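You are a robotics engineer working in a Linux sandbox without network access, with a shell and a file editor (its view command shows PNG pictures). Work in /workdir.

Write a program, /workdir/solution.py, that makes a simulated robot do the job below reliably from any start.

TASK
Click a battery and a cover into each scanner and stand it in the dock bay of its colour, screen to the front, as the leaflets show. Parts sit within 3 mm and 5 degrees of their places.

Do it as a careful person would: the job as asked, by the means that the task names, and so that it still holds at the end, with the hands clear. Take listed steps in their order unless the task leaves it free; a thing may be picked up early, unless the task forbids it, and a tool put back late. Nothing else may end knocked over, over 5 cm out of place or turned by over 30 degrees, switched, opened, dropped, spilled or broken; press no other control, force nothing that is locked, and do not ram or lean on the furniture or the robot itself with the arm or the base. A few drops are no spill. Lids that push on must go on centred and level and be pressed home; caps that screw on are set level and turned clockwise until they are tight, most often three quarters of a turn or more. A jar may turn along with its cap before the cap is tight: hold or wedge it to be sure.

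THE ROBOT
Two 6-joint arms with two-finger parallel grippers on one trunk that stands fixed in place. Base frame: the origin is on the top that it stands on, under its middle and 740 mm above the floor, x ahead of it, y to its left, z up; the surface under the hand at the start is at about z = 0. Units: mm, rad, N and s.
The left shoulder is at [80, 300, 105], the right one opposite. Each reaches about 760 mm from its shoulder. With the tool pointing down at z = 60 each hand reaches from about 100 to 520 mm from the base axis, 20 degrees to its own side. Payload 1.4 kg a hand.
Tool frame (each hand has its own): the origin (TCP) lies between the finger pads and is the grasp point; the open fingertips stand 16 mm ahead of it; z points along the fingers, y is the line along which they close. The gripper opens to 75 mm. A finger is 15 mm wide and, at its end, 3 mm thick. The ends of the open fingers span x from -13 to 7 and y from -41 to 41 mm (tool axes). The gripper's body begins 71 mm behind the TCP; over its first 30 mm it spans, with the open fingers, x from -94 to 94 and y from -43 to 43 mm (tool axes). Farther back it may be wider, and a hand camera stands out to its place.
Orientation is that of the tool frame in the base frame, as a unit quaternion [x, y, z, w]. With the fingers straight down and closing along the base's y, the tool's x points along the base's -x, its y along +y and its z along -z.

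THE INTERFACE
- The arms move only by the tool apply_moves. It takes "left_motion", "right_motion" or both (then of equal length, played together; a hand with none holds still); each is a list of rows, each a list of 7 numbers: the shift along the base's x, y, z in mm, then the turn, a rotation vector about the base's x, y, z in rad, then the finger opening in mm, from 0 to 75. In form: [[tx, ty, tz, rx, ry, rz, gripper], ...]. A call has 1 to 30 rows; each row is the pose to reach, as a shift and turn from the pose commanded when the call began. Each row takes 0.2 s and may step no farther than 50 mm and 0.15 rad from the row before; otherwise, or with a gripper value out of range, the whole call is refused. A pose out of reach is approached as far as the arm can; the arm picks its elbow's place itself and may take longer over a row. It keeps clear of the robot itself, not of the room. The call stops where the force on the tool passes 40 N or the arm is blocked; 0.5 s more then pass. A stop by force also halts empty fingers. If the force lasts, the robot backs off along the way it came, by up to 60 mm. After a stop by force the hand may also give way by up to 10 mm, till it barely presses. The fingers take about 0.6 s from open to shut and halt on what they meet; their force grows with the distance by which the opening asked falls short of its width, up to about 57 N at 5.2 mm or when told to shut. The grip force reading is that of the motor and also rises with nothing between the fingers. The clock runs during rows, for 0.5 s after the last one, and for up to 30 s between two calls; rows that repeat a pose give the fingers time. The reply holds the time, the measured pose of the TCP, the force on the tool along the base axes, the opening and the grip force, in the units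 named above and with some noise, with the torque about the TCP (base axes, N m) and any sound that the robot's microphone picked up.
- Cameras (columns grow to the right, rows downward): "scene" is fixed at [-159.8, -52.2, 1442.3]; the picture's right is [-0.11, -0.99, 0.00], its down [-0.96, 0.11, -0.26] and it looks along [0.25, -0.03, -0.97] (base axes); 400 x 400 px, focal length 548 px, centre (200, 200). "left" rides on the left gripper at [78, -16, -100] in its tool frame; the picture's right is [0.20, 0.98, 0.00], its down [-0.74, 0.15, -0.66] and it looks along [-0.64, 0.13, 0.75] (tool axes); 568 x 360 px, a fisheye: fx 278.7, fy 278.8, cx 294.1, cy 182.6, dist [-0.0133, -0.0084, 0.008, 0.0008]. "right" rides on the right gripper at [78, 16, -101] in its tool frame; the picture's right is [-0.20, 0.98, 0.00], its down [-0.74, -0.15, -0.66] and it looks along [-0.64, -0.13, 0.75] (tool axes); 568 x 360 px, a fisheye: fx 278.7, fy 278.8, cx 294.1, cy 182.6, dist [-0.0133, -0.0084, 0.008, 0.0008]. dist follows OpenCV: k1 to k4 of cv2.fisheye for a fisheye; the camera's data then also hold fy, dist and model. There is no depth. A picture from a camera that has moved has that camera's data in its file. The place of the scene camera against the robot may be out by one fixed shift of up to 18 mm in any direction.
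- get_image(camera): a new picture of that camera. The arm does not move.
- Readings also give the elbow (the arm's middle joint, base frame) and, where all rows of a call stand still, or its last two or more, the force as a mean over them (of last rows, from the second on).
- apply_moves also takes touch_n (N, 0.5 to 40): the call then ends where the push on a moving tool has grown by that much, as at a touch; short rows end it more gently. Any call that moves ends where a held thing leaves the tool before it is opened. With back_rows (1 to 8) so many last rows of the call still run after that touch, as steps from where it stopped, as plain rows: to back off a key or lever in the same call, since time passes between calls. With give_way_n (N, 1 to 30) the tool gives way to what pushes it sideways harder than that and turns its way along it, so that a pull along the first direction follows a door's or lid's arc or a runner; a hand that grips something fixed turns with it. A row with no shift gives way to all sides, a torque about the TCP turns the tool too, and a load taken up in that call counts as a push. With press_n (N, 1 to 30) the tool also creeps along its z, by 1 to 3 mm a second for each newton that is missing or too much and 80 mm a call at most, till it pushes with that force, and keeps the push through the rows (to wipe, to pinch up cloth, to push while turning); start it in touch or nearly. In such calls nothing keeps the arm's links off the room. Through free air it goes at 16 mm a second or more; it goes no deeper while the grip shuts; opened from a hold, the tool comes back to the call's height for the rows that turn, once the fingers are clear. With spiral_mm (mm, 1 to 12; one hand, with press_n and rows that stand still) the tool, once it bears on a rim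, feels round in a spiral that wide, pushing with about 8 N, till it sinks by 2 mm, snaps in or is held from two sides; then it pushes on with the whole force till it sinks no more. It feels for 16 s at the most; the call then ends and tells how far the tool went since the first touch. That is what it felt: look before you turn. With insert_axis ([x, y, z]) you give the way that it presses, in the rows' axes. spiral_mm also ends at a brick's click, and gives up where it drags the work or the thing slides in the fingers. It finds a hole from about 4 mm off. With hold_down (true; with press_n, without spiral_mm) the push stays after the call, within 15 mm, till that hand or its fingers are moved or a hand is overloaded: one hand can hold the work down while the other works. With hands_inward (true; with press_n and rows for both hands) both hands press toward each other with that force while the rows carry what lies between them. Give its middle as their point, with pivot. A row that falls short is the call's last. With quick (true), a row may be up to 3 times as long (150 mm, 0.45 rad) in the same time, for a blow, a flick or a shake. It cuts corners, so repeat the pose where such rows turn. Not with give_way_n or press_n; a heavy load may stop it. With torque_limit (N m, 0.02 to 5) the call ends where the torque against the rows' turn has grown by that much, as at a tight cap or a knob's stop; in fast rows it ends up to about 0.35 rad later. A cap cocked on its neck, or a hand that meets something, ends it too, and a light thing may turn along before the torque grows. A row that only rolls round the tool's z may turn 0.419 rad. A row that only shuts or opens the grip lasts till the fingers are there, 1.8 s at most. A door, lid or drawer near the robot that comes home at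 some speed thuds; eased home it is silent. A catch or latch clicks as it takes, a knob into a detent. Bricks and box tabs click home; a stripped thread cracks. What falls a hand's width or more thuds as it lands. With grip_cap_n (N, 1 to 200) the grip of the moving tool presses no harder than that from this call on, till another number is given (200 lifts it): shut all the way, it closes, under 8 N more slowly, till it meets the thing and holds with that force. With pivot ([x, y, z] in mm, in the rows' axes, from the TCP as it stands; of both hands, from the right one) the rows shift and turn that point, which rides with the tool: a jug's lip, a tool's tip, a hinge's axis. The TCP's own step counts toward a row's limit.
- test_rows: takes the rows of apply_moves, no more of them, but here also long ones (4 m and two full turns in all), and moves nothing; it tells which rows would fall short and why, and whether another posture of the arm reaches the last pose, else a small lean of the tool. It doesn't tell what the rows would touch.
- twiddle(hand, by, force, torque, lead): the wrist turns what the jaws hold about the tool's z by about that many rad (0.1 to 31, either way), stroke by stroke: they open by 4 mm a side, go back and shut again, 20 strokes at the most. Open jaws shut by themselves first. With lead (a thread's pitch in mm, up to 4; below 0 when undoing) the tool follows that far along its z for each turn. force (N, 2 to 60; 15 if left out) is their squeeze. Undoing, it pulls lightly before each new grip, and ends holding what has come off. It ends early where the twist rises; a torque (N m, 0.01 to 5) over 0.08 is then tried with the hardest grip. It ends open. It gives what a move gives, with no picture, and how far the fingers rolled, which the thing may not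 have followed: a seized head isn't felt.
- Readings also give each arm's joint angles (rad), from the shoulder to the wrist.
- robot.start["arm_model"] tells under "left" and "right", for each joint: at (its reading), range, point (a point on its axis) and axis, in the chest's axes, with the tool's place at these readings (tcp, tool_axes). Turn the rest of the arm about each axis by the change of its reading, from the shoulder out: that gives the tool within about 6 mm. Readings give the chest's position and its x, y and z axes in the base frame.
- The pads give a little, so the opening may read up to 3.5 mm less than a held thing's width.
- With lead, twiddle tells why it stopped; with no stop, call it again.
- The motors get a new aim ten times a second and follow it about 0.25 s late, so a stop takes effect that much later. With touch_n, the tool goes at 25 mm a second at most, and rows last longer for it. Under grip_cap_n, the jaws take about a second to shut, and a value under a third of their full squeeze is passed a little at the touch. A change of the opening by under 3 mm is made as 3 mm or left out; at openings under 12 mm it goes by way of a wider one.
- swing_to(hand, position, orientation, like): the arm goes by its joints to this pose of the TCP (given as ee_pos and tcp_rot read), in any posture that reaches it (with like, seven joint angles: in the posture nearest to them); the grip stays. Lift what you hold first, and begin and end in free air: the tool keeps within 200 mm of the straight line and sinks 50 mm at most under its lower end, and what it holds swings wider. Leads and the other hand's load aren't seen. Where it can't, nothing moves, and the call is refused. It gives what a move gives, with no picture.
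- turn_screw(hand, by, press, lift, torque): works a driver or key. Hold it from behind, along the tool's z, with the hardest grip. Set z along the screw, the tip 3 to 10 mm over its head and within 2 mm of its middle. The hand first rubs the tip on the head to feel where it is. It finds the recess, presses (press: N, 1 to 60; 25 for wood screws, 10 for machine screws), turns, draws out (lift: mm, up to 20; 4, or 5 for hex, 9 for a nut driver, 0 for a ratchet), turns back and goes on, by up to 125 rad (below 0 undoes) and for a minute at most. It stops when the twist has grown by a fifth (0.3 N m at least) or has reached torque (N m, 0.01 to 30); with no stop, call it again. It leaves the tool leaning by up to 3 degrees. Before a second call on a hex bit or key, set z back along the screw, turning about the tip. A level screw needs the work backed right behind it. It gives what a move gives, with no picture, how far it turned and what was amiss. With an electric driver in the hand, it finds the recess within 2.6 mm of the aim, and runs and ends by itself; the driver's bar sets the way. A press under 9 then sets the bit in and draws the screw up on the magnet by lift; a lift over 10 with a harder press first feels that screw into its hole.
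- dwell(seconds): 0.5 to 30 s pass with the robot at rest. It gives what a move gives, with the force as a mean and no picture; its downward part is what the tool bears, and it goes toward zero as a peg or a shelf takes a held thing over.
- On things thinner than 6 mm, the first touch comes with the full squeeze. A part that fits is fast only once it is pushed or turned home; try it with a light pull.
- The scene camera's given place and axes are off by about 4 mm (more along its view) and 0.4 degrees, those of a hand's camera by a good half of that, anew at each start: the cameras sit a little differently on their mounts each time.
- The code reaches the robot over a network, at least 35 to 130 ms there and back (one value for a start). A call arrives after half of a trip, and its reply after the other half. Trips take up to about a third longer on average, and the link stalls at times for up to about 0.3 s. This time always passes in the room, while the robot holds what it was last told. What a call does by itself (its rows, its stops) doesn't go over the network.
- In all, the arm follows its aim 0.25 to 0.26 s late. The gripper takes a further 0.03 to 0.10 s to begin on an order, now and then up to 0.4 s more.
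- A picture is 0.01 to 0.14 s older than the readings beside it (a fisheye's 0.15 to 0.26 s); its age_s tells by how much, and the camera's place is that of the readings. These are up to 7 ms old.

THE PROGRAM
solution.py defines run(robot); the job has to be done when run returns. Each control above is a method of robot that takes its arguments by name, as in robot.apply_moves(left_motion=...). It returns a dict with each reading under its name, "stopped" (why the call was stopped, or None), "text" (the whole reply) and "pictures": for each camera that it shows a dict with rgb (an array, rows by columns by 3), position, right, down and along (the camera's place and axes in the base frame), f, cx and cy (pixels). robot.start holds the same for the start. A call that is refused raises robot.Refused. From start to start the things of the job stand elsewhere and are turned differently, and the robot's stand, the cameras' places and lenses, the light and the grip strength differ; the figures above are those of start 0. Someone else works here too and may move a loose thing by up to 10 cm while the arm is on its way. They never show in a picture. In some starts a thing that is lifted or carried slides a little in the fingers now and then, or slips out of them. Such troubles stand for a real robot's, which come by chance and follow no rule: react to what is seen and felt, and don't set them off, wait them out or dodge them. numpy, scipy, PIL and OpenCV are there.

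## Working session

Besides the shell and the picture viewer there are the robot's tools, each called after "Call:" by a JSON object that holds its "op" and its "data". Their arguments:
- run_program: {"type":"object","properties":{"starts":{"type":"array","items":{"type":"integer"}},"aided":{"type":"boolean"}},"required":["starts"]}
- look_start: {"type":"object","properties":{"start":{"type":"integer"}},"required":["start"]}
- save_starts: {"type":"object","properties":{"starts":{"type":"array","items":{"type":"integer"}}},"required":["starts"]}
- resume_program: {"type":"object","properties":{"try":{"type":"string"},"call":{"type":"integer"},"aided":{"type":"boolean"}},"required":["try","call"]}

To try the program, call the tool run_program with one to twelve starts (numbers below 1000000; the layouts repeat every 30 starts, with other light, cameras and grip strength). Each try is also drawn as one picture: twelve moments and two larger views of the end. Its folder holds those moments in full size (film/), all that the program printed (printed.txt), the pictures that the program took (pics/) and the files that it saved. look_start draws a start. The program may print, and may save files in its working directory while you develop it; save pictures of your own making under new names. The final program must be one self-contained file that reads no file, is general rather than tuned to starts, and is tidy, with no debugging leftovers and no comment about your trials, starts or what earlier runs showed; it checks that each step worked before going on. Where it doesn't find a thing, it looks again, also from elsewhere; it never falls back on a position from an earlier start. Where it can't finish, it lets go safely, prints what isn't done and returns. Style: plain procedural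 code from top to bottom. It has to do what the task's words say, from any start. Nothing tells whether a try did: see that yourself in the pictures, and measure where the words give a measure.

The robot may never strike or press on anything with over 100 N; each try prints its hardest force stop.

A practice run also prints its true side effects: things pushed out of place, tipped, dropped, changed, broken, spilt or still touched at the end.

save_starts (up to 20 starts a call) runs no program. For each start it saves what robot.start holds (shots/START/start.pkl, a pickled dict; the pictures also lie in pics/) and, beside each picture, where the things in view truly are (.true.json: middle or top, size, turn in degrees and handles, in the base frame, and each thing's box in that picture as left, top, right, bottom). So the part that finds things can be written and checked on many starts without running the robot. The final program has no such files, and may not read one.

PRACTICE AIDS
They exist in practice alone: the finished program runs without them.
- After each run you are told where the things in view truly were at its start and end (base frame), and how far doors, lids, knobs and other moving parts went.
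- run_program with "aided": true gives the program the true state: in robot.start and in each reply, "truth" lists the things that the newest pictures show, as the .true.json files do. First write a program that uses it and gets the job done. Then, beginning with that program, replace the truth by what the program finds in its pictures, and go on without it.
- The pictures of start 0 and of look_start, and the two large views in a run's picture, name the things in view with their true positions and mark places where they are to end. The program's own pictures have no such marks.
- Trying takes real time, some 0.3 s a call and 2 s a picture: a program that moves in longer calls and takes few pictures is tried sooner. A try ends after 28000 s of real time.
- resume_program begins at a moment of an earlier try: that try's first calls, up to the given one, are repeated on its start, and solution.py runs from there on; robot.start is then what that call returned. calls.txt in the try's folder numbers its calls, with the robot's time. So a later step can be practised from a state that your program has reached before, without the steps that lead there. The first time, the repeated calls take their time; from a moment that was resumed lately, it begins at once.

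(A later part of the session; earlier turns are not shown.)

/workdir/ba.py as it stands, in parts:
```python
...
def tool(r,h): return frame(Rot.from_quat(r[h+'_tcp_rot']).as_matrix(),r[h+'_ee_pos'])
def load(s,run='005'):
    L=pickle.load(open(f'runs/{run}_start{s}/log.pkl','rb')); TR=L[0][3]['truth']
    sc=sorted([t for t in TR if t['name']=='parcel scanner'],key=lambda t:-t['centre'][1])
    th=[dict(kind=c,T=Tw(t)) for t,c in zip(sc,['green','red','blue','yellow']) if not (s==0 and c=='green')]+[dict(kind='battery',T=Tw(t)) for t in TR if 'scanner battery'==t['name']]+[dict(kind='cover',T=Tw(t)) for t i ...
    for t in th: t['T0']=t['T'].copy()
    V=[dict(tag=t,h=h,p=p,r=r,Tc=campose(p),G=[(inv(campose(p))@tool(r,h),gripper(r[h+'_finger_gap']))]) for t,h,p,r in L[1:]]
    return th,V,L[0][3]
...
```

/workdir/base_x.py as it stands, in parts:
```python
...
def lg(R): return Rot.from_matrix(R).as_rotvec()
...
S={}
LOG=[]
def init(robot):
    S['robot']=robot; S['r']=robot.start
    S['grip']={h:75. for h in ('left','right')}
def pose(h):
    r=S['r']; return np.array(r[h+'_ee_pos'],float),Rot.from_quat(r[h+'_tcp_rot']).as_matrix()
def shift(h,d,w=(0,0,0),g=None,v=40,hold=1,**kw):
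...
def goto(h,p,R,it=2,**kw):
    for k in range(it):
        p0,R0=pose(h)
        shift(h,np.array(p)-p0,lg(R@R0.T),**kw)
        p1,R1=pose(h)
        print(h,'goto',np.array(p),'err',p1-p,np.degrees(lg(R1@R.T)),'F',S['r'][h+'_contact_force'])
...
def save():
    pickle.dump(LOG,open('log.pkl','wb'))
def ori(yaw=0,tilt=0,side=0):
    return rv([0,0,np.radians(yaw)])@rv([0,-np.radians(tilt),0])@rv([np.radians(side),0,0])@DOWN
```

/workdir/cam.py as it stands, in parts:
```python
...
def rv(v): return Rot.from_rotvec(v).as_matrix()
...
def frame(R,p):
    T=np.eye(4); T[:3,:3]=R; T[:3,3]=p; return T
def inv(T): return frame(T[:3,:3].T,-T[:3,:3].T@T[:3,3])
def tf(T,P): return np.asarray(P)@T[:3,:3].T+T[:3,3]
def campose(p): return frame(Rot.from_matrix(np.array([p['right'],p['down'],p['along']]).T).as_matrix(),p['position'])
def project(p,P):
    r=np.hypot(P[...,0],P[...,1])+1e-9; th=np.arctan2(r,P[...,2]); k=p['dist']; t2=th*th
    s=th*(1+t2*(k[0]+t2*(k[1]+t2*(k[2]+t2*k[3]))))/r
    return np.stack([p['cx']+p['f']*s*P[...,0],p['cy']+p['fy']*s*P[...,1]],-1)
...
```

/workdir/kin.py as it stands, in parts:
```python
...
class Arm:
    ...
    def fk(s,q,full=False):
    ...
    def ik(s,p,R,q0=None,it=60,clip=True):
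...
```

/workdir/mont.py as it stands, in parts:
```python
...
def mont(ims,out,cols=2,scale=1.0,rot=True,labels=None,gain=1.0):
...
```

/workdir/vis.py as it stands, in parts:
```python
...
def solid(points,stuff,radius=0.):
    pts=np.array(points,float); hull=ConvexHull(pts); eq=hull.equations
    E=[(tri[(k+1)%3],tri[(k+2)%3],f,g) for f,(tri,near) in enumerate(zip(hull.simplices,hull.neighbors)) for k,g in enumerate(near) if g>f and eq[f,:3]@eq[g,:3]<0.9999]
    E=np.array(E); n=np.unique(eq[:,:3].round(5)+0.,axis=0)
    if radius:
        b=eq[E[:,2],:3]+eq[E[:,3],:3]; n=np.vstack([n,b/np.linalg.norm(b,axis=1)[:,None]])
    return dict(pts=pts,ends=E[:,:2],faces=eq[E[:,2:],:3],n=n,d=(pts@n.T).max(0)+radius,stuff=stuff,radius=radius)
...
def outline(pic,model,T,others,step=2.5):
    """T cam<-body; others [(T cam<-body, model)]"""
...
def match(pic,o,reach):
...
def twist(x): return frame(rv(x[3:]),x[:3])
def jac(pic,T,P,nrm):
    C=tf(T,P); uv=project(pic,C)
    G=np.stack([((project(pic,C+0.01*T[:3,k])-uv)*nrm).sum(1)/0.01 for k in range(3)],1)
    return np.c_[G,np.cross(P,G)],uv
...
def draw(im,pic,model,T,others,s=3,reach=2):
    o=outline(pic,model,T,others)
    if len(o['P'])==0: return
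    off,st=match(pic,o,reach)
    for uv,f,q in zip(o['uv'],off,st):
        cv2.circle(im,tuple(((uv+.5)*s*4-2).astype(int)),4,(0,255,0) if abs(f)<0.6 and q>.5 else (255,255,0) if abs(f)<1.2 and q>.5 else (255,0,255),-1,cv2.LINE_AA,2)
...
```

```bash
cd /workdir
cat > x3.py <<'EOF'
def run(robot):
    init(robot)
    import builtins
    f=open('out.txt','w'); globals()['print']=lambda *a:builtins.print(*a,file=f,flush=True)
    rng=np.random.default_rng(1); rec=[]
    def rd(): return {k:v for k,v in S['r'].items() if k not in('pictures','text','truth')}
    rec.append(('start',robot.start['arm_model'],rd()))
    for h,sg in (('left',1),('right',-1)):
        for c,R in (([260,0,90],ori(0,0)),([250,sg*330,70],ori(sg*60,0)),([400,sg*100,190],ori(0,50))):
            goto(h,c,R,it=1); rec.append(('go',h,rd())); acc=np.zeros(6)
            for k in range(30):
                a=rng.choice([2,4,8,14]); t=rng.normal(size=6)*np.r_[[a]*3,[a/400]*3]*.7; d=t-acc*rng.choice([1,.3]); acc+=d
                shift(h,d[:3],d[3:],v=8,hold=0); r1=rd()
                shift(h,[0,0,0],hold=0); rec.append(('mv',h,d,r1,rd()))
            goto(h,[300,sg*300,170],ori(0,20),it=1)
    pickle.dump(rec,open('log.pkl','wb'))
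    for h,sg in (('left',1),('right',-1)):
        for c,yaw,tilt in (([110,0,15],-sg*90,0),([95,0,15],-sg*90,0),([80,0,15],-sg*90,0),([110,0,15],0,0),([150,0,15],0,0),([150,sg*350,15],0,0),([150,sg*350,15],90,0),([150,sg*350,15],-90,0),([170,sg*300,15],0,0),([170,sg*300,15],90,0),([200,sg*300,15],0,0),([220,sg*300,15],0,0),([250,sg*300,15],0,0),([140,sg*225,15],sg*45,0),([140,sg*225,15],-sg*45,0),([140,sg*225,15],-sg*135,0)):
            p0,R0=pose(h); w=lg(ori(yaw,tilt)@R0.T); d=np.array(c)-p0
            try:
                r=robot.test_rows(**{h+'_motion':[list(map(float,np.r_[d+[0,0,60],w,75])),list(map(float,np.r_[d,w,75]))]}); print(h,c,yaw,r['text'][:260].replace('\n',' | '))
            except robot.Refused as e: print('ref',e)
    print(r.keys())
EOF
cat base_x.py x3.py > solution.py
```

```text
(no output)
```

Call:
{"op": "run_program", "data": {"starts": [5]}}

```text
start 5: the program ran to its end; ended at 367 s after 404 calls; force stops 0; side effects: none; picture: runs/006_start5/film.png
truly, at the start (base frame, mm): parcel scanner middle [320.0, -12.0, 14.0], turned -97.0 degrees; parcel scanner middle [290.0, -205.0, 14.0], turned -87.0 degrees; parcel scanner middle [320.0, 96.0, 14.0], turned 98.0 degrees; parcel scanner middle [327.0, -120.0, 14.0], turned -85.0 degrees; scanner battery middle [189.0, 160.0, 9.0], turned -84.0 degrees; battery cover middle [197.0, -291.0, 7.0], turned -90.0 degrees; scanner battery middle [244.0, 273.0, 9.0], turned -88.0 degrees; battery cover middle [247.0, -431.0, 7.0], turned -72.0 degrees; scanner battery middle [278.0, 195.0, 9.0], turned -90.0 degrees; battery cover middle [324.0, -309.0, 7.0], turned -95.0 degrees; scanner battery middle [370.0, 238.0, 9.0], turned 155.0 degrees; battery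 cover middle [363.0, -399.0, 7.0], turned -78.0 degrees; leaflet middle [612.0, -325.0, 133.0], turned -90.0 degrees; leaflet middle [604.0, 173.0, 133.0], turned -90.0 degrees; trial parcel middle [795.0, 248.0, 25.0], turned 98.0 degrees; trial parcel middle [803.0, 406.0, 88.0], turned 97.0 degrees
truly, at the end (base frame, mm): parcel scanner middle [320.0, -12.0, 14.0], turned -97.0 degrees; parcel scanner middle [290.0, -205.0, 14.0], turned -87.0 degrees; parcel scanner middle [320.0, 96.0, 14.0], turned 98.0 degrees; parcel scanner middle [327.0, -120.0, 14.0], turned -85.0 degrees; scanner battery middle [189.0, 160.0, 9.0], turned -84.0 degrees; battery cover middle [197.0, -291.0, 7.0], turned -90.0 degrees; scanner battery middle [244.0, 273.0, 9.0], turned -88.0 degrees; battery cover middle [247.0, -431.0, 7.0], turned -72.0 degrees; scanner battery middle [278.0, 195.0, 9.0], turned -90.0 degrees; battery cover middle [324.0, -309.0, 7.0], turned -95.0 degrees; scanner battery middle [370.0, 238.0, 9.0], turned 155.0 degrees; battery cover middle [363.0, -399.0, 7.0], turned -78.0 degrees; leaflet middle [612.0, -325.0, 133.0], turned -90.0 degrees; leaflet middle [604.0, 173.0, 133.0], turned -90.0 degrees
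```

```bash
cd /workdir; tail -33 runs/006_start5/out.txt | cut -c1-230 | head -17; tail -1 runs/006_start5/out.txt; cat > fr.py <<'EOF'
from cam import *; from kin import Arm
rec=pickle.load(open('runs/006_start5/log.pkl','rb')); AM={h:Arm(rec[0][1][h]) for h in ('left','right')}
def Q(r,h): return np.array(r[h+'_joint angles'])[[0,1,3,4,5,6]]
segs=[]
for x in rec[1:]:
    h=x[1]; A=AM[h]
    if x[0]=='go': q=Q(x[2],h); qc=q.copy(); pc,Rc=A.fk(q); segs.append([(qc.copy(),q,q)])
    else:
        d=x[2]; pc=pc+d[:3]; Rc=rv(d[3:])@Rc; qc,e=A.ik(pc,Rc,qc); segs[-1].append((qc.copy(),Q(x[3],h),Q(x[4],h)))
W=290;H=170; im=np.full((H*6,W*6,3),255,np.uint8)
for k,s in enumerate(segs):
    s=np.array(s)*1000
    for j in range(6):
        dq=np.diff(s[:,2,j]); e=(s[1:,0,j]-s[1:,2,j]); e1=(s[1:,0,j]-s[1:,1,j]); m=np.median(e)
        x0,y0=j*W+W//2,k*H+H//2
        cv2.line(im,(j*W+5,y0),(j*W+W-5,y0),(200,200,200)); cv2.line(im,(x0,k*H+5),(x0,k*H+H-5),(200,200,200))
        for t in (-20,-10,10,20): cv2.line(im,(x0-4,y0+t*3),(x0+4,y0+t*3),(150,150,150)); cv2.line(im,(x0+t*3,y0-4),(x0+t*3,y0+4),(150,150,150))
        for a,b,c in zip(dq,e,e1):
            X=int(x0+np.clip(a*3,-140,140)); cv2.line(im,(X,int(y0-(b-m)*3)),(X,int(y0-(c-m)*3)),(0,0,255)); cv2.circle(im,(X,int(y0-(b-m)*3)),2,(0,0,0),-1)
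cv2.imwrite('tmp/a.png',im)
EOF
python3 fr.py
```

```text
left [110, 0, 15] -90 every row is in reach
left [95, 0, 15] -90 left hand would fall short: row 2 (row 2: the arm would meet the robot's body; short by 52.0 mm and 0.0 rad; no clear posture reaches the last pose from here)
left [80, 0, 15] -90 left hand would fall short: row 1, 2 (row 1: the arm would meet the robot's body; short by 6.0 mm and 0.017 rad; no clear posture reaches the last pose from here)
left [110, 0, 15] 0 left hand would fall short: row 2 (row 2: the arm would meet the robot's body; short by 9.0 mm and 0.0 rad; no clear posture reaches the last pose from here; it does with the tool turned by [-0.262, 0.0, 0.0] r
left [150, 0, 15] 0 every row is in reach
left [150, 350, 15] 0 left hand would fall short: row 1, 2 (row 1: the arm would meet the robot's body; short by 29.0 mm and 0.052 rad; no clear posture reaches the last pose from here; it does with the tool turned by [-0.524, 0.0
left [150, 350, 15] 90 left hand would fall short: row 1, 2 (row 1: the arm would meet the robot's body; short by 17.0 mm and 0.14 rad; no clear posture reaches the last pose from here; it does with the tool turned by [-0.367, 0.3
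left [150, 350, 15] -90 left hand would fall short: row 1, 2 (row 1: the arm would meet the robot's body; short by 30.0 mm and 0.262 rad; no clear posture reaches the last pose from here)
left [170, 300, 15] 0 left hand would fall short: row 1, 2 (row 1: the arm would meet the robot's body; short by 21.0 mm and 0.052 rad; no clear posture reaches the last pose from here; it does with the tool turned by [0.0, 0.524,
left [170, 300, 15] 90 left hand would fall short: row 1, 2 (row 1: the arm would meet the robot's body; short by 18.0 mm and 0.175 rad; no clear posture reaches the last pose from here; it does with the tool turned by [-0.367, 0.
left [200, 300, 15] 0 left hand would fall short: row 2 (row 2: the arm would meet the robot's body; short by 58.0 mm and 0.0 rad; no clear posture reaches the last pose from here; it does with the tool turned by [0.0, 0.262, 0.0]
left [220, 300, 15] 0 left hand would fall short: row 2 (row 2: the arm would meet the robot's body; short by 26.0 mm and 0.0 rad; no clear posture reaches the last pose from here; it does with the tool turned by [-0.192, 0.192, 0
left [250, 300, 15] 0 every row is in reach
left [140, 225, 15] 45 left hand would fall short: row 1, 2 (row 1: the arm would meet the robot's body; short by 28.0 mm and 0.122 rad; no clear posture reaches the last pose from here; it does with the tool turned by [0.0, 0.524
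left [140, 225, 15] -45 left hand would fall short: row 1, 2 (row 1: the arm would meet the robot's body; short by 39.0 mm and 0.157 rad; no clear posture reaches the last pose from here; it does with the tool turned by [0.367, 0.
left [140, 225, 15] -135 left hand would fall short: row 1, 2 (row 1: the arm would meet the robot's body; short by 29.0 mm and 0.349 rad; no clear posture reaches the last pose from here)
right [110, 0, 15] 90 right hand would fall short: row 2 (row 2: the arm would meet the robot's body; short by 9.0 mm and 0.0 rad; no clear posture reaches the last pose from here; it does with the tool turned by [-0.192, 0.175, 0
dict_keys(['stopped', 'text', 'right hand would fall short', 'pictures'])
```

View /workdir/tmp/a.png

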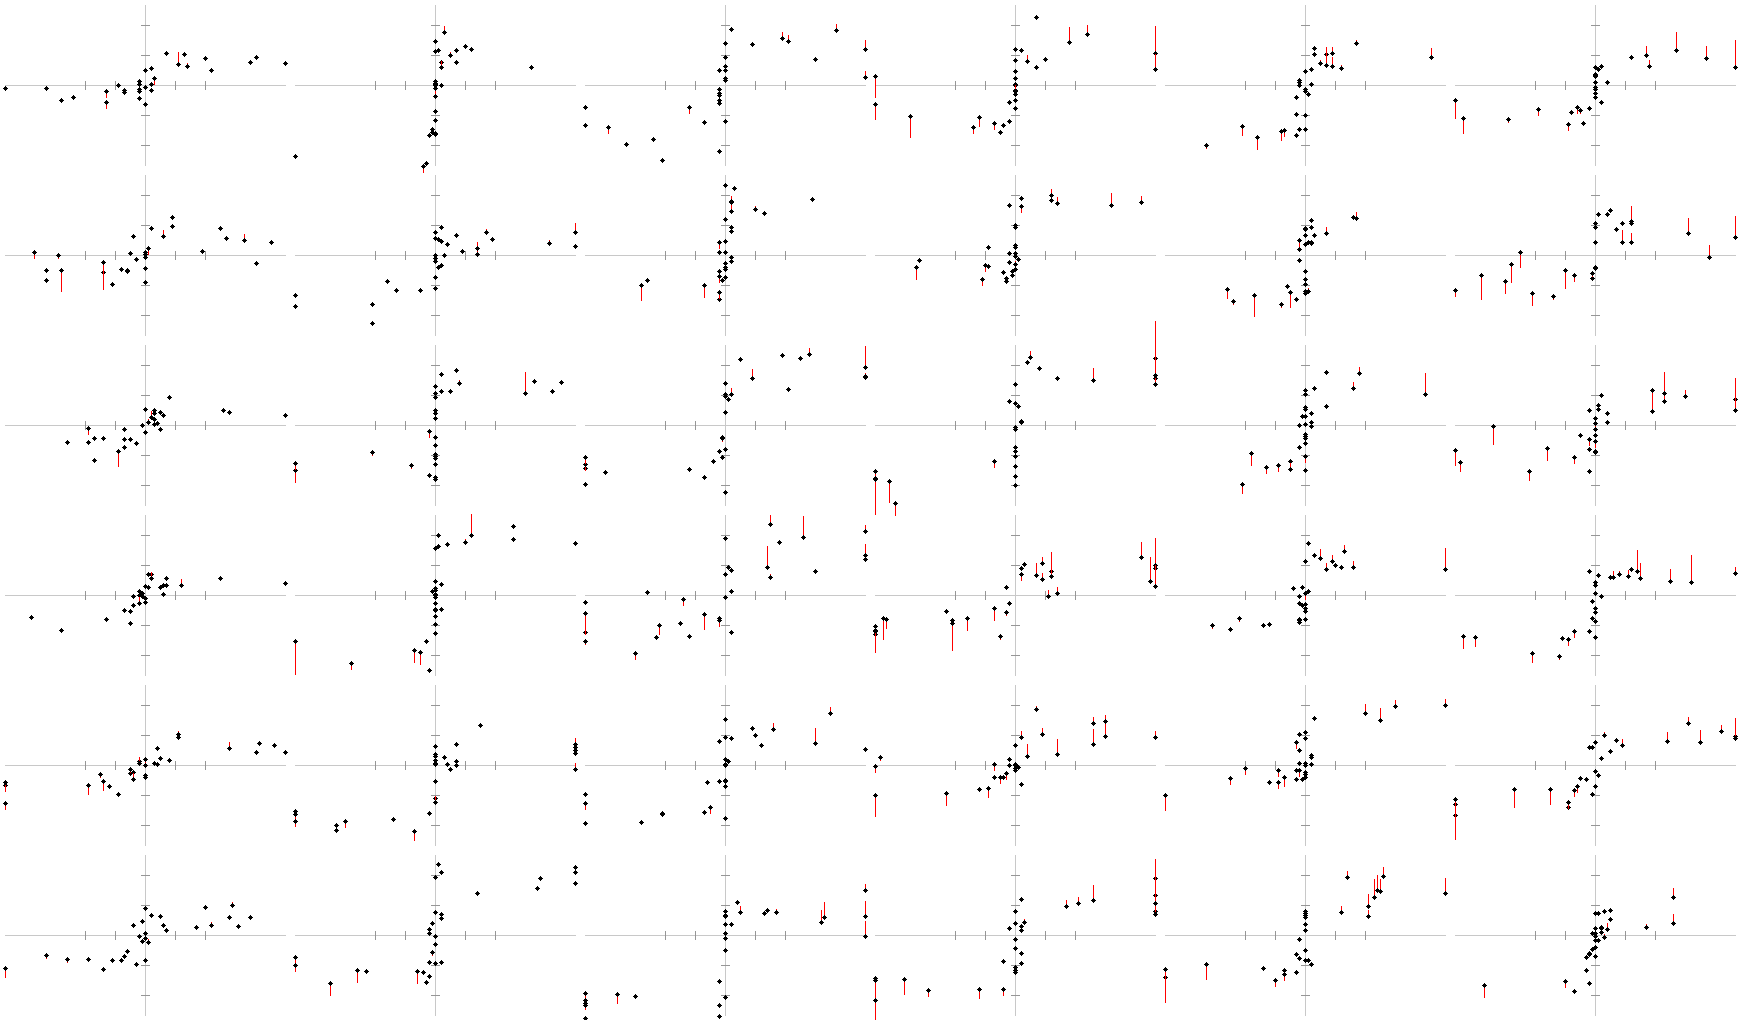

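```bash
cd /workdir
cat > x4.py <<'EOF'
def run(robot):
    init(robot)
    import builtins
    f=open('out.txt','w'); globals()['print']=lambda *a:builtins.print(*a,file=f,flush=True)
    rng=np.random.default_rng(1); rec=[]
    AM={h:Arm(robot.start['arm_model'][h]) for h in ('left','right')}
    def rd(): return {k:v for k,v in S['r'].items() if k not in('pictures','text','truth')}
    def look(h,tag):
        shift(h,[0,0,0],hold=0); r=robot.get_image(camera=h); LOG.append((tag,h,r['pictures'][h],rd()))
    LOG.append(('start',None,None,{k:v for k,v in robot.start.items() if k!='pictures'}))
    goto('left',[260,200,140],ori(-90,40),it=1)
    goto('right',[300,-90,120],ori(0,0),it=1); look('left','side')
    goto('right',[300,-90,120],ori(90,0),it=1); look('left','side')
    goto('right',[330,-90,160],ori(0,45),it=1); look('left','side')
    goto('right',[330,-300,140],ori(0,0),it=1); look('left','side')
    goto('left',[250,100,160],ori(-140,20),it=1); look('left','trunk')
    goto('left',[330,300,140],ori(0,0),it=1)
    t=time.time()
    for h,sg in (('left',1),('right',-1)):
        A=AM[h]; goto(h,[330,sg*300,140],ori(0,0),it=1)
        q0=np.array(S['r'][h+'_joint angles'])[[0,1,3,4,5,6]]; p0,R0=A.fk(q0); n=0
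        while n<700:
            if n%4: r=rng.uniform(95,230); az=rng.uniform(-1.2,1.2); c=np.array([60+r*np.cos(az),sg*300+r*np.sin(az),rng.uniform(12,110)]); R=ori(np.degrees(az)+rng.uniform(-115,115),rng.uniform(-45,25))
            else: c=np.array([rng.uniform(60,180),sg*rng.uniform(-60,160),rng.uniform(12,110)]); R=ori(-sg*80+rng.uniform(-115,115),rng.uniform(-25,35))
            az=np.arctan2(c[1]-sg*300,c[0]-60); qs=q0.copy(); qs[0]=-sg*az
            q,e=A.ik(c,R,qs)
            if e>.5: continue
            n+=1; rows=[]
            for k in np.linspace(0,1,9)[1:]:
                p,Rk=A.fk(q0+(q-q0)*k); rows.append(list(map(float,np.r_[p-p0,lg(Rk@R0.T),75])))
            try: rec.append((h,c,R,q,robot.test_rows(**{h+'_motion':rows})['text']))
            except robot.Refused as e: print('ref',e)
            if time.time()-t>900: break
    print(time.time()-t)
    pickle.dump(rec,open('rec.pkl','wb')); save()
EOF
(cat base_x.py; sed -n '/^class Arm/,/^def load/p' kin.py | head -n -1; cat x4.py) > solution.py
```

```text
(no output)
```

Call:
{"op": "run_program", "data": {"starts": [5]}}

```text
start 5: the program ran to its end; ended at 218 s after 1419 calls; force stops 0; side effects: none; picture: runs/007_start5/film.png
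truly, at the start (base frame, mm): parcel scanner middle [320.0, -12.0, 14.0], turned -97.0 degrees; parcel scanner middle [290.0, -205.0, 14.0], turned -87.0 degrees; parcel scanner middle [320.0, 96.0, 14.0], turned 98.0 degrees; parcel scanner middle [327.0, -120.0, 14.0], turned -85.0 degrees; scanner battery middle [189.0, 160.0, 9.0], turned -84.0 degrees; battery cover middle [197.0, -291.0, 7.0], turned -90.0 degrees; scanner battery middle [244.0, 273.0, 9.0], turned -88.0 degrees; battery cover middle [247.0, -431.0, 7.0], turned -72.0 degrees; scanner battery middle [278.0, 195.0, 9.0], turned -90.0 degrees; battery cover middle [324.0, -309.0, 7.0], turned -95.0 degrees; scanner battery middle [370.0, 238.0, 9.0], turned 155.0 degrees; battery cover middle [363.0, -399.0, 7.0], turned -78.0 degrees; leaflet middle [612.0, -325.0, 133.0], turned -90.0 degrees; leaflet middle [604.0, 173.0, 133.0], turned -90.0 degrees; trial parcel middle [795.0, 248.0, 25.0], turned 98.0 degrees; trial parcel middle [803.0, 406.0, 88.0], turned 97.0 degrees
truly, at the end (base frame, mm): parcel scanner middle [320.0, -12.0, 14.0], turned -97.0 degrees; parcel scanner middle [290.0, -205.0, 14.0], turned -87.0 degrees; parcel scanner middle [320.0, 96.0, 14.0], turned 98.0 degrees; parcel scanner middle [327.0, -120.0, 14.0], turned -85.0 degrees; scanner battery middle [189.0, 160.0, 9.0], turned -84.0 degrees; battery cover middle [197.0, -291.0, 7.0], turned -90.0 degrees; scanner battery middle [244.0, 273.0, 9.0], turned -88.0 degrees; battery cover middle [247.0, -431.0, 7.0], turned -72.0 degrees; scanner battery middle [278.0, 195.0, 9.0], turned -90.0 degrees; battery cover middle [324.0, -309.0, 7.0], turned -95.0 degrees; scanner battery middle [370.0, 238.0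, 9.0], turned 155.0 degrees; battery cover middle [363.0, -399.0, 7.0], turned -78.0 degrees; leaflet middle [612.0, -325.0, 133.0], turned -90.0 degrees; leaflet middle [604.0, 173.0, 133.0], turned -90.0 degrees
```

```bash
cd /workdir; tail -1 runs/007_start5/out.txt; python3 -c "
from cam import *; from mont import mont; from kin import Arm
L=pickle.load(open('runs/007_start5/log.pkl','rb')); A=Arm(L[0][3]['arm_model']['right'])
ims=[]
for t,h,p,r in L[1:]:
    im=np.ascontiguousarray(cv2.resize((255*(p['rgb']/255.)**.7).astype(np.uint8),None,fx=1.5,fy=1.5)[...,::-1]); Tt=frame(Rot.from_quat(r['right_tcp_rot']).as_matrix(),r['right_ee_pos']); C=inv(campose(p))
    def dots(P,c):
        for uv in project(p,tf(C,P)): cv2.circle(im,tuple((uv*1.5).astype(int)),2,c,-1)
    if t=='side':
        dots(tf(Tt,[(x,0,z) for x in (-100,-50,0,50,100) for z in (16,0,-50,-100,-150,-200,-250)]),(0,0,255))
        dots(A.fk(np.array(r['right_joint angles'])[[0,1,3,4,5,6]],True)[2],(0,255,0))
    dots([(60*np.cos(a),60*np.sin(a),z) for a in np.arange(0,6.28,.3) for z in (0,50)],(255,255,0))
    ims.append(im)
mont(ims[:2]+ims[3:],'tmp/a.png',2,1)
rec=pickle.load(open('runs/007_start5/rec.pkl','rb'))
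import collections,re
print(collections.Counter(re.sub(r'[-\d.]+,? ?','',x[4].split('; it does')[0]) for x in rec))
"
```

```text
153.54987978935242
Counter({'every row is in reach': 1172, "left hand would fall short: row (row : the arm would meet the robot's body; short by mm and rad; no clear posture reaches the last pose from here": 83, "right hand would fall short: row (row : the arm would meet the robot's body; short by mm and rad; no clear posture reaches the last pose from here": 72, "right hand would fall short: row (row : the arm would meet the robot's body; short by mm and rad; no clear posture reaches the last pose from here)": 29, "left hand would fall short: row (row : the arm would meet the robot's body; short by mm and rad; no clear posture reaches the last pose from here)": 27, 'right hand would fall short: row (row : joint at its end (is at the shoulder); short by mm and rad; another posture of the arm reaches the last pose)': 6, 'left hand would fall short: row (row : joint at its end (is at the shoulder); short by mm and rad; no clear posture reaches the last pose from here': 4, 'left hand would fall short: row (row : joint at its end (is at the shoulder); short by mm and rad; another posture of the arm reaches the last pose)': 3, 'right hand would fall short: row (row : joint at its end (is at the shoulder); short by mm and rad; no clear posture reaches the last pose from here': 3, "left hand would fall short: row (row : the arm can't take that pose from this posture; short by mm and rad; another posture of the arm reaches the last pose)": 1})
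```

View /workdir/tmp/a.png

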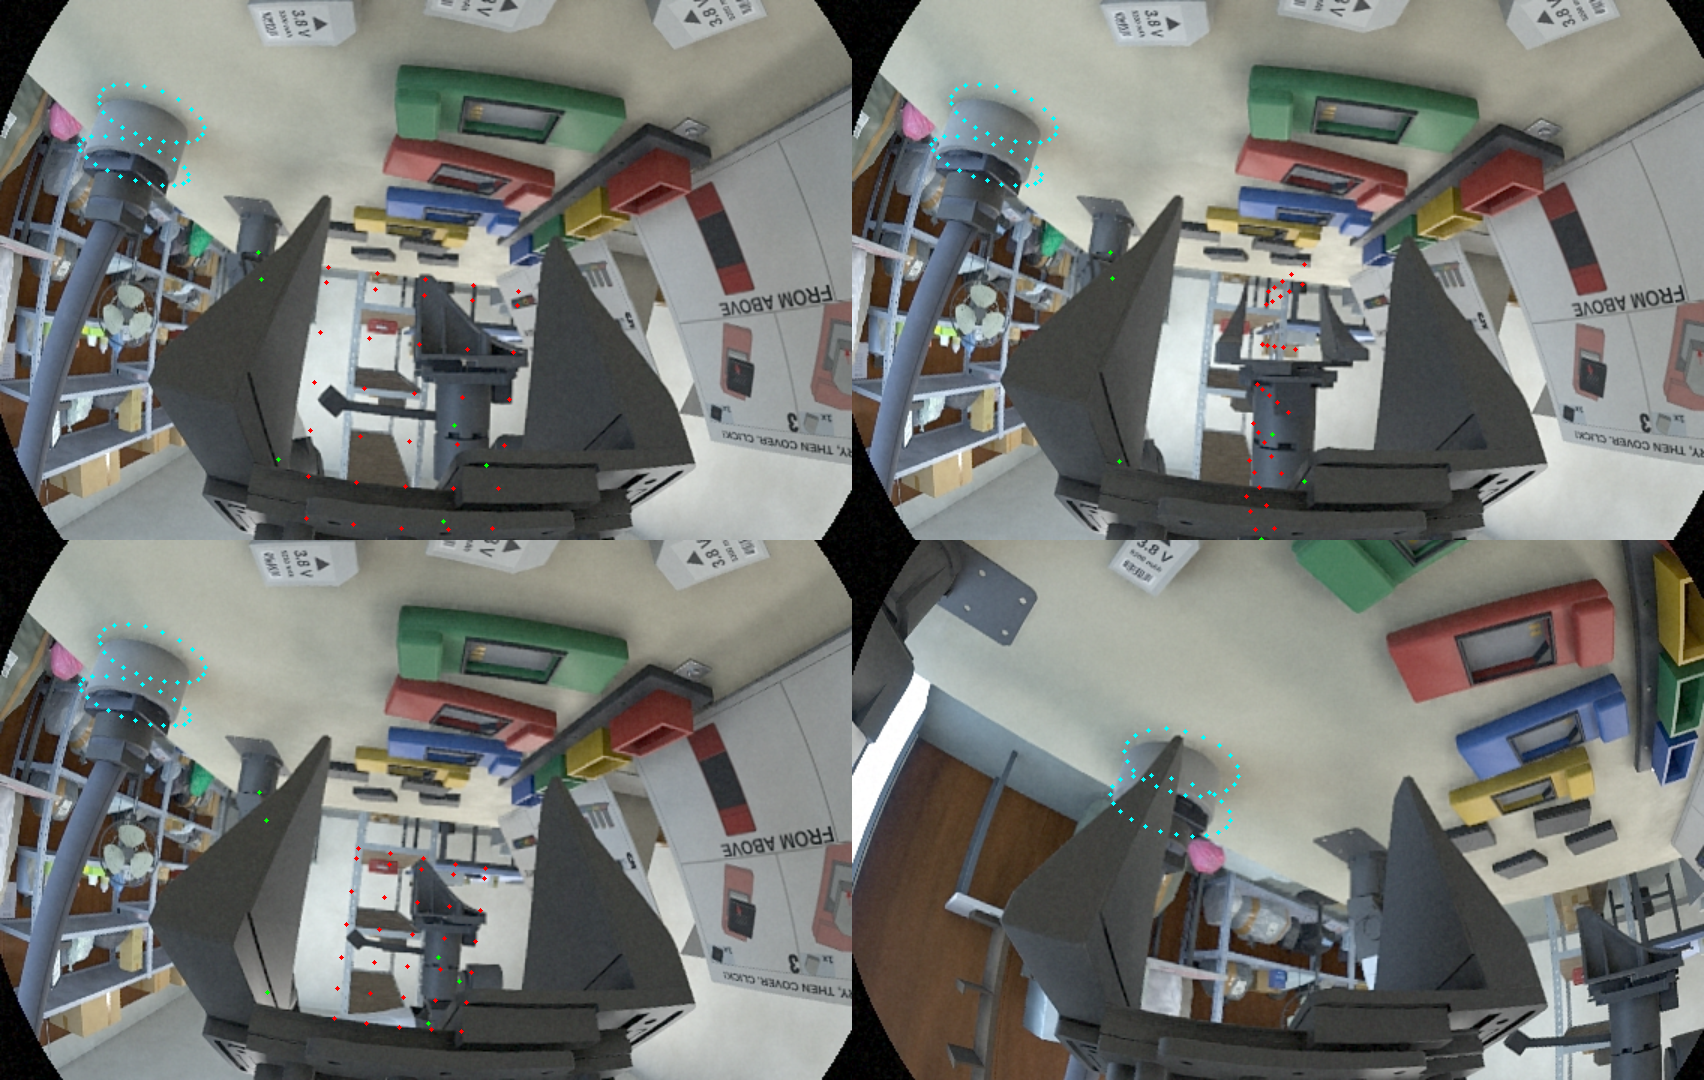

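```bash
cd /workdir; cat > selfc.py <<'EOF'
from cam import *; from kin import Arm
L=pickle.load(open('runs/007_start5/log.pkl','rb')); AM={h:Arm(L[0][3]['arm_model'][h]) for h in ('left','right')}
rec=[x for x in pickle.load(open('runs/007_start5/rec.pkl','rb')) if 'joint at' not in x[4] and "can't" not in x[4]]
def seg(P,a,b):
    t=np.clip((P-a)@(b-a)/((b-a)@(b-a)),0,1); return np.linalg.norm(P-a-t[:,None]*(b-a),axis=1)
def balls(sg,g=37.5):
    B=[(80,-16*sg,-100,14),(40,-8*sg,-108,8)]
    for s in (-1,1): B+=[(1,s*(g+2),12,5),(0,s*(g+3),-8,8),(-20,s*(g+2),-8,5),(-4,s*(g+10),-45,14),(-45,s*(g+5),-42,10),(-88,s*(g+10),-62,14),(-4,s*(g+10),-62,14),(-20,s*32,-82,14),(-80,s*32,-82,14)]
    B+=[(-45,0,-100,32),(-45,0,-140,32),(-45,0,-180,34),(-45,0,-215,34)]
    return np.array(B,float)
F=[];Y=[];N=[]
for h,c,R,q,t in rec:
    sg=1 if h=='left' else -1; B=balls(sg); P=B[:,:3]@R.T+c; _,_,J,_=AM[h].fk(q,True)
    d=[seg(P,np.array([60,sg*300,0.]),np.array([60,sg*300,70.])),seg(P,J[1],J[1]+[0,0,1.]),seg(P,J[1],J[2]),seg(P,np.array([0,0,0.]),np.array([0,0,45.])),seg(P,np.array([0,0,0.]),np.array([0,0,600.]))]
    F.append([(x-B[:,3]).min() for x in d]); Y.append('every' in t); N.append(np.hypot(c[0],c[1])<245 and abs(c[1])<161 and c[0]<181)
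F=np.array(F);Y=np.array(Y);N=np.array(N)
from scipy.optimize import minimize
def loss(m,sc=4): z=(F-m).min(1)/sc; return np.logaddexp(0,np.where(Y,-z,z)).sum()
m=minimize(loss,[50,50,40,60,30],method='Powell').x; z=(F-m).min(1)
print(m,np.bincount((F-m).argmin(1)[~Y]))
for lo in range(-30,40,5): k=(z>=lo)&(z<lo+5); print(lo,k.sum(),(Y[k]).sum())
for i in np.argsort(-np.where(Y,-99,z))[:8]: print(round(z[i]),rec[i][0],rec[i][1],np.degrees(rec[i][3]).round(),rec[i][4][27:90])
EOF
python3 selfc.py
```

```text
[68.84 38.07 40.93 47.3  15.7 ] [103   0  63  33  28]
-30 16 1
-25 24 0
-20 29 1
-15 40 3
-10 45 15
-5 55 28
0 43 29
5 69 59
10 55 52
15 65 59
20 67 65
25 60 57
30 71 70
35 54 51
77 right [159.3   15.97 101.19] [ 81.  33.  72.  88.  99. -34.] : row 7, 8 (row 7: joint 4 at its end (1 is at the shoulder); s
55 right [165.56 -30.34  65.9 ] [  71.    5.  111.   68.   80. -117.] : row 8 (row 8: joint 6 at its end (1 is at the shoulder); shor
50 left [106.2  120.16  99.85] [ 96. -21. 129.  72.  97. -88.]  row 8 (row 8: joint 6 at its end (1 is at the shoulder); short
45 left [118.87  10.98  18.76] [  70.   17.  110.   66.   62. -117.]  row 8 (row 8: joint 6 at its end (1 is at the shoulder); short
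42 left [136.33 147.5   80.36] [  66.  -22.  131.   76.   79. -117.]  row 8 (row 8: joint 6 at its end (1 is at the shoulder); short
42 left [172.18 151.44  19.59] [ 86. -13. 148.  48. 111. -81.]  row 8 (row 8: the arm would meet the robot's body; short by 7.
39 right [114.4    1.51  61.  ] [  77.   11.  106.   69.   70. -107.] : row 8 (row 8: joint 6 at its end (1 is at the shoulder); shor
39 right [169.16  24.67  54.93] [  82.   14.  107.   58.   97. -100.] : row 8 (row 8: joint 6 at its end (1 is at the shoulder); shor
```

```bash
cd /workdir
cat > fr2.py <<'EOF'
from cam import *; from kin import Arm
rec=pickle.load(open('runs/006_start5/log.pkl','rb')); AM={h:Arm(rec[0][1][h]) for h in ('left','right')}
def Q(r,h): return np.array(r[h+'_joint angles'])[[0,1,3,4,5,6]]
segs=[]
for x in rec[1:]:
    h=x[1]; A=AM[h]
    if x[0]=='go': q=Q(x[2],h); qc=q.copy(); pc,Rc=A.fk(q); segs.append([])
    else:
        d=x[2]; pc=pc+d[:3]; Rc=rv(d[3:])@Rc; qc,e=A.ik(pc,Rc,qc); q=Q(x[4],h); p,R,P,Ax=A.fk(q,True)
        tau=np.cross(Ax,p-P)@np.array(x[4][h+'_contact_force'])/1000+Ax@np.array(x[4][h+'_moment'])
        segs[-1].append((qc-q,tau))
for s in segs:
    s=np.array(s); k=[np.polyfit(s[:,0,j],s[:,1,j],1) for j in range(6)]
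    print('kp',np.array([-a[0] for a in k]),'res mrad',np.array([np.std(s[:,1,j]-np.polyval(k[j],s[:,0,j]))/abs(k[j][0])*1000 for j in range(6)]),'mid tau',(s[:,1].max(0)+s[:,1].min(0))/2,'half',(s[:,1].max(0)-s[:,1].min(0))/2)
EOF
python3 fr2.py
```

```text
kp [ -1.93 -19.41  63.14 -35.36   0.45   6.33] res mrad [ 95.25  14.7    8.27  15.92 215.8   17.69] mid tau [ 0.11  0.15  0.1  -0.02 -0.01 -0.  ] half [0.41 0.58 1.4  0.98 0.19 0.2 ]
kp [ 9.76 -9.34 39.3   6.43 -1.05  4.11] res mrad [ 13.87  19.15   8.6   48.97 131.42  14.41] mid tau [-0.02  0.   -0.02 -0.03  0.    0.  ] half [0.32 0.38 1.08 0.56 0.29 0.13]
kp [ 44.53 -11.4   64.04 -16.27  -5.69   7.17] res mrad [ 6.81 39.2   6.69 37.58 18.85 10.81] mid tau [-0.02  0.08  0.06 -0.04 -0.01 -0.03] half [0.79 0.75 1.51 1.01 0.25 0.18]
kp [ 18.67 -13.27  61.19 -25.27   0.34   3.96] res mrad [ 10.31  25.02   9.58  26.11 284.42  25.98] mid tau [-0.06  0.05  0.01 -0.    0.03 -0.02] half [0.42 0.59 1.47 1.09 0.19 0.2 ]
kp [15.99 -6.96 54.73 -3.7  -0.61  7.74] res mrad [  8.44  29.27   3.53 104.56 257.     6.64] mid tau [ 0.02  0.01  0.05 -0.04  0.04  0.01] half [0.29 0.37 0.99 0.65 0.3  0.15]
kp [ 38.12 -21.29  70.7  -34.66  -9.23  10.  ] res mrad [10.   15.54  6.04 15.75 12.12  5.92] mid tau [-0.02  0.16  0.05 -0.02  0.01  0.02] half [0.83 0.76 1.54 0.98 0.3  0.18]
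```

```bash
cd /workdir; cat > fba.py <<'EOF'
from ba import *
D=dict(fk=7.5,fkz=-12,fo=23,foz=-52,ft=2.5,ff=-3,fx=7,ffx=-50,fz=16,gi=0,kx=-26,fzf=16)
def grip(gap,D):
    out=[]
    for sg in (-1,1):
        x=D['fx']
        tip=[(x,0,D['fz']),(x,D['ft'],D['fz']),(D['ff'],0,D['fz']),(D['ff'],D['ft'],D['fz'])]
        knee=[(x,0,D['fkz']),(x,D['fk'],D['fkz']),(D['kx'],0,D['fkz']),(D['kx'],D['ft'],D['fkz'])]
        base=[(x,D['fo'],D['foz']),(x,0,D['foz']),(D['ffx'],0,-40),(D['ffx'],D['ft'],-40)]
        for P in (tip+knee,knee+base): out.append(solid([(a,sg*(b+gap/2+D['gi']),c) for a,b,c in P],'finger'))
    return out
G=[]
for s in range(30):
    d=pickle.load(open(f'shots/{s}/start.pkl','rb'))
    for h in ('left','right'):
        p=d['pictures'][h]; V=[(p,d[h+'_finger_gap'])]; T=inv(campose(p))@tool(d,h)
        if s in (0,3,14): V+=[(pp,r[h+'_finger_gap']) for t,hh,pp,r in pickle.load(open(f'runs/005_start{s}/log.pkl','rb'))[1:] if hh==h and t=='fing' and r[h+'_finger_gap']>10]
        G.append(dict(T0=T,T=T.copy(),V=V,h=h))
free=['fk','fkz','fo','ft','ff','ffx','gi','kx','fx','fz']; nd=len(free)
for reach in (10,8,6,4,3,3,2,2,2,2):
    N=nd+3*len(G); A=np.zeros((N,N)); b=np.zeros(N); st_=[]
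    for n,g in enumerate(G):
        I=nd+3*n+np.arange(3); A[I,I]+=1/1.5**2; b[I]+=(inv(g['T'])@g['T0'])[:3,3]/1.5**2
        for p,gap in g['V']:
            M=grip(gap,D); o=outline(p,M,g['T'],[]); off,st=match(p,o,reach); J,_=jac(p,g['T'],o['P'],o['nrm']); w=st/(1+(off/(0.3*reach))**2)**2/1.**2; st_+=list(off[st>.5])
            raw=o['raw']; Jd=np.zeros((len(off),nd))
            for j,nm in enumerate(free):
                for k,(s0,s1) in enumerate(zip(M,grip(gap,{**D,nm:D[nm]+.01}))):
                    dv=(s1['pts']-s0['pts'])/.01; m=raw[:,6]==k; a=raw[m]
                    Jd[m,j]=(J[m,:3]*(dv[a[:,7].astype(int)]*(1-a[:,9:10])+dv[a[:,8].astype(int)]*a[:,9:10])).sum(1)
            Jf=np.c_[Jd,J[:,:3]]; K=np.r_[np.arange(nd),I]; A[np.ix_(K,K)]+=Jf.T@(Jf*w[:,None]); b[K]+=Jf.T@(w*off)
    A[np.arange(nd),np.arange(nd)]+=.3; x=np.linalg.solve(A,b)
    for j,nm in enumerate(free): D[nm]+=x[j]
    for n,g in enumerate(G): g['T']=g['T']@twist(np.r_[x[nd+3*n:nd+3*n+3],0,0,0])
print(np.median(np.abs(st_)),' '.join(f'{n}={D[n]:.2f}' for n in free))
for h in ('left','right'):
    E=np.array([(inv(g['T'])@g['T0'])[:3,3] for g in G if g['h']==h]); print(h,E.mean(0),E.std(0),E[[0,3,14]].ravel())
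ims=[]
for g in (G[0],G[7]):
    p,gap=g['V'][-1]; im=cv2.resize(p['rgb'],None,fx=2,fy=2); draw(im,p,grip(gap,D),g['T'],[],2); ims.append(im[200:640,160:1000,::-1])
cv2.imwrite('tmp/a.png',np.hstack(ims))
EOF
python3 fba.py
```

```text
0.22478437725752845 fk=7.02 fkz=-11.08 fo=24.04 ft=1.98 ff=-7.20 ffx=-48.81 gi=0.57 kx=-28.52 fx=6.09 fz=17.05
left [-0.24  0.07  0.68] [2.01 1.43 1.36] [-1.19  1.37  1.53  2.12  0.81 -0.58 -0.8   0.93  2.05]
right [ 0.23  0.47 -0.17] [2.19 1.19 1.65] [-3.43  1.56  1.24 -0.99  1.45  2.34  1.76  0.46  1.46]
```

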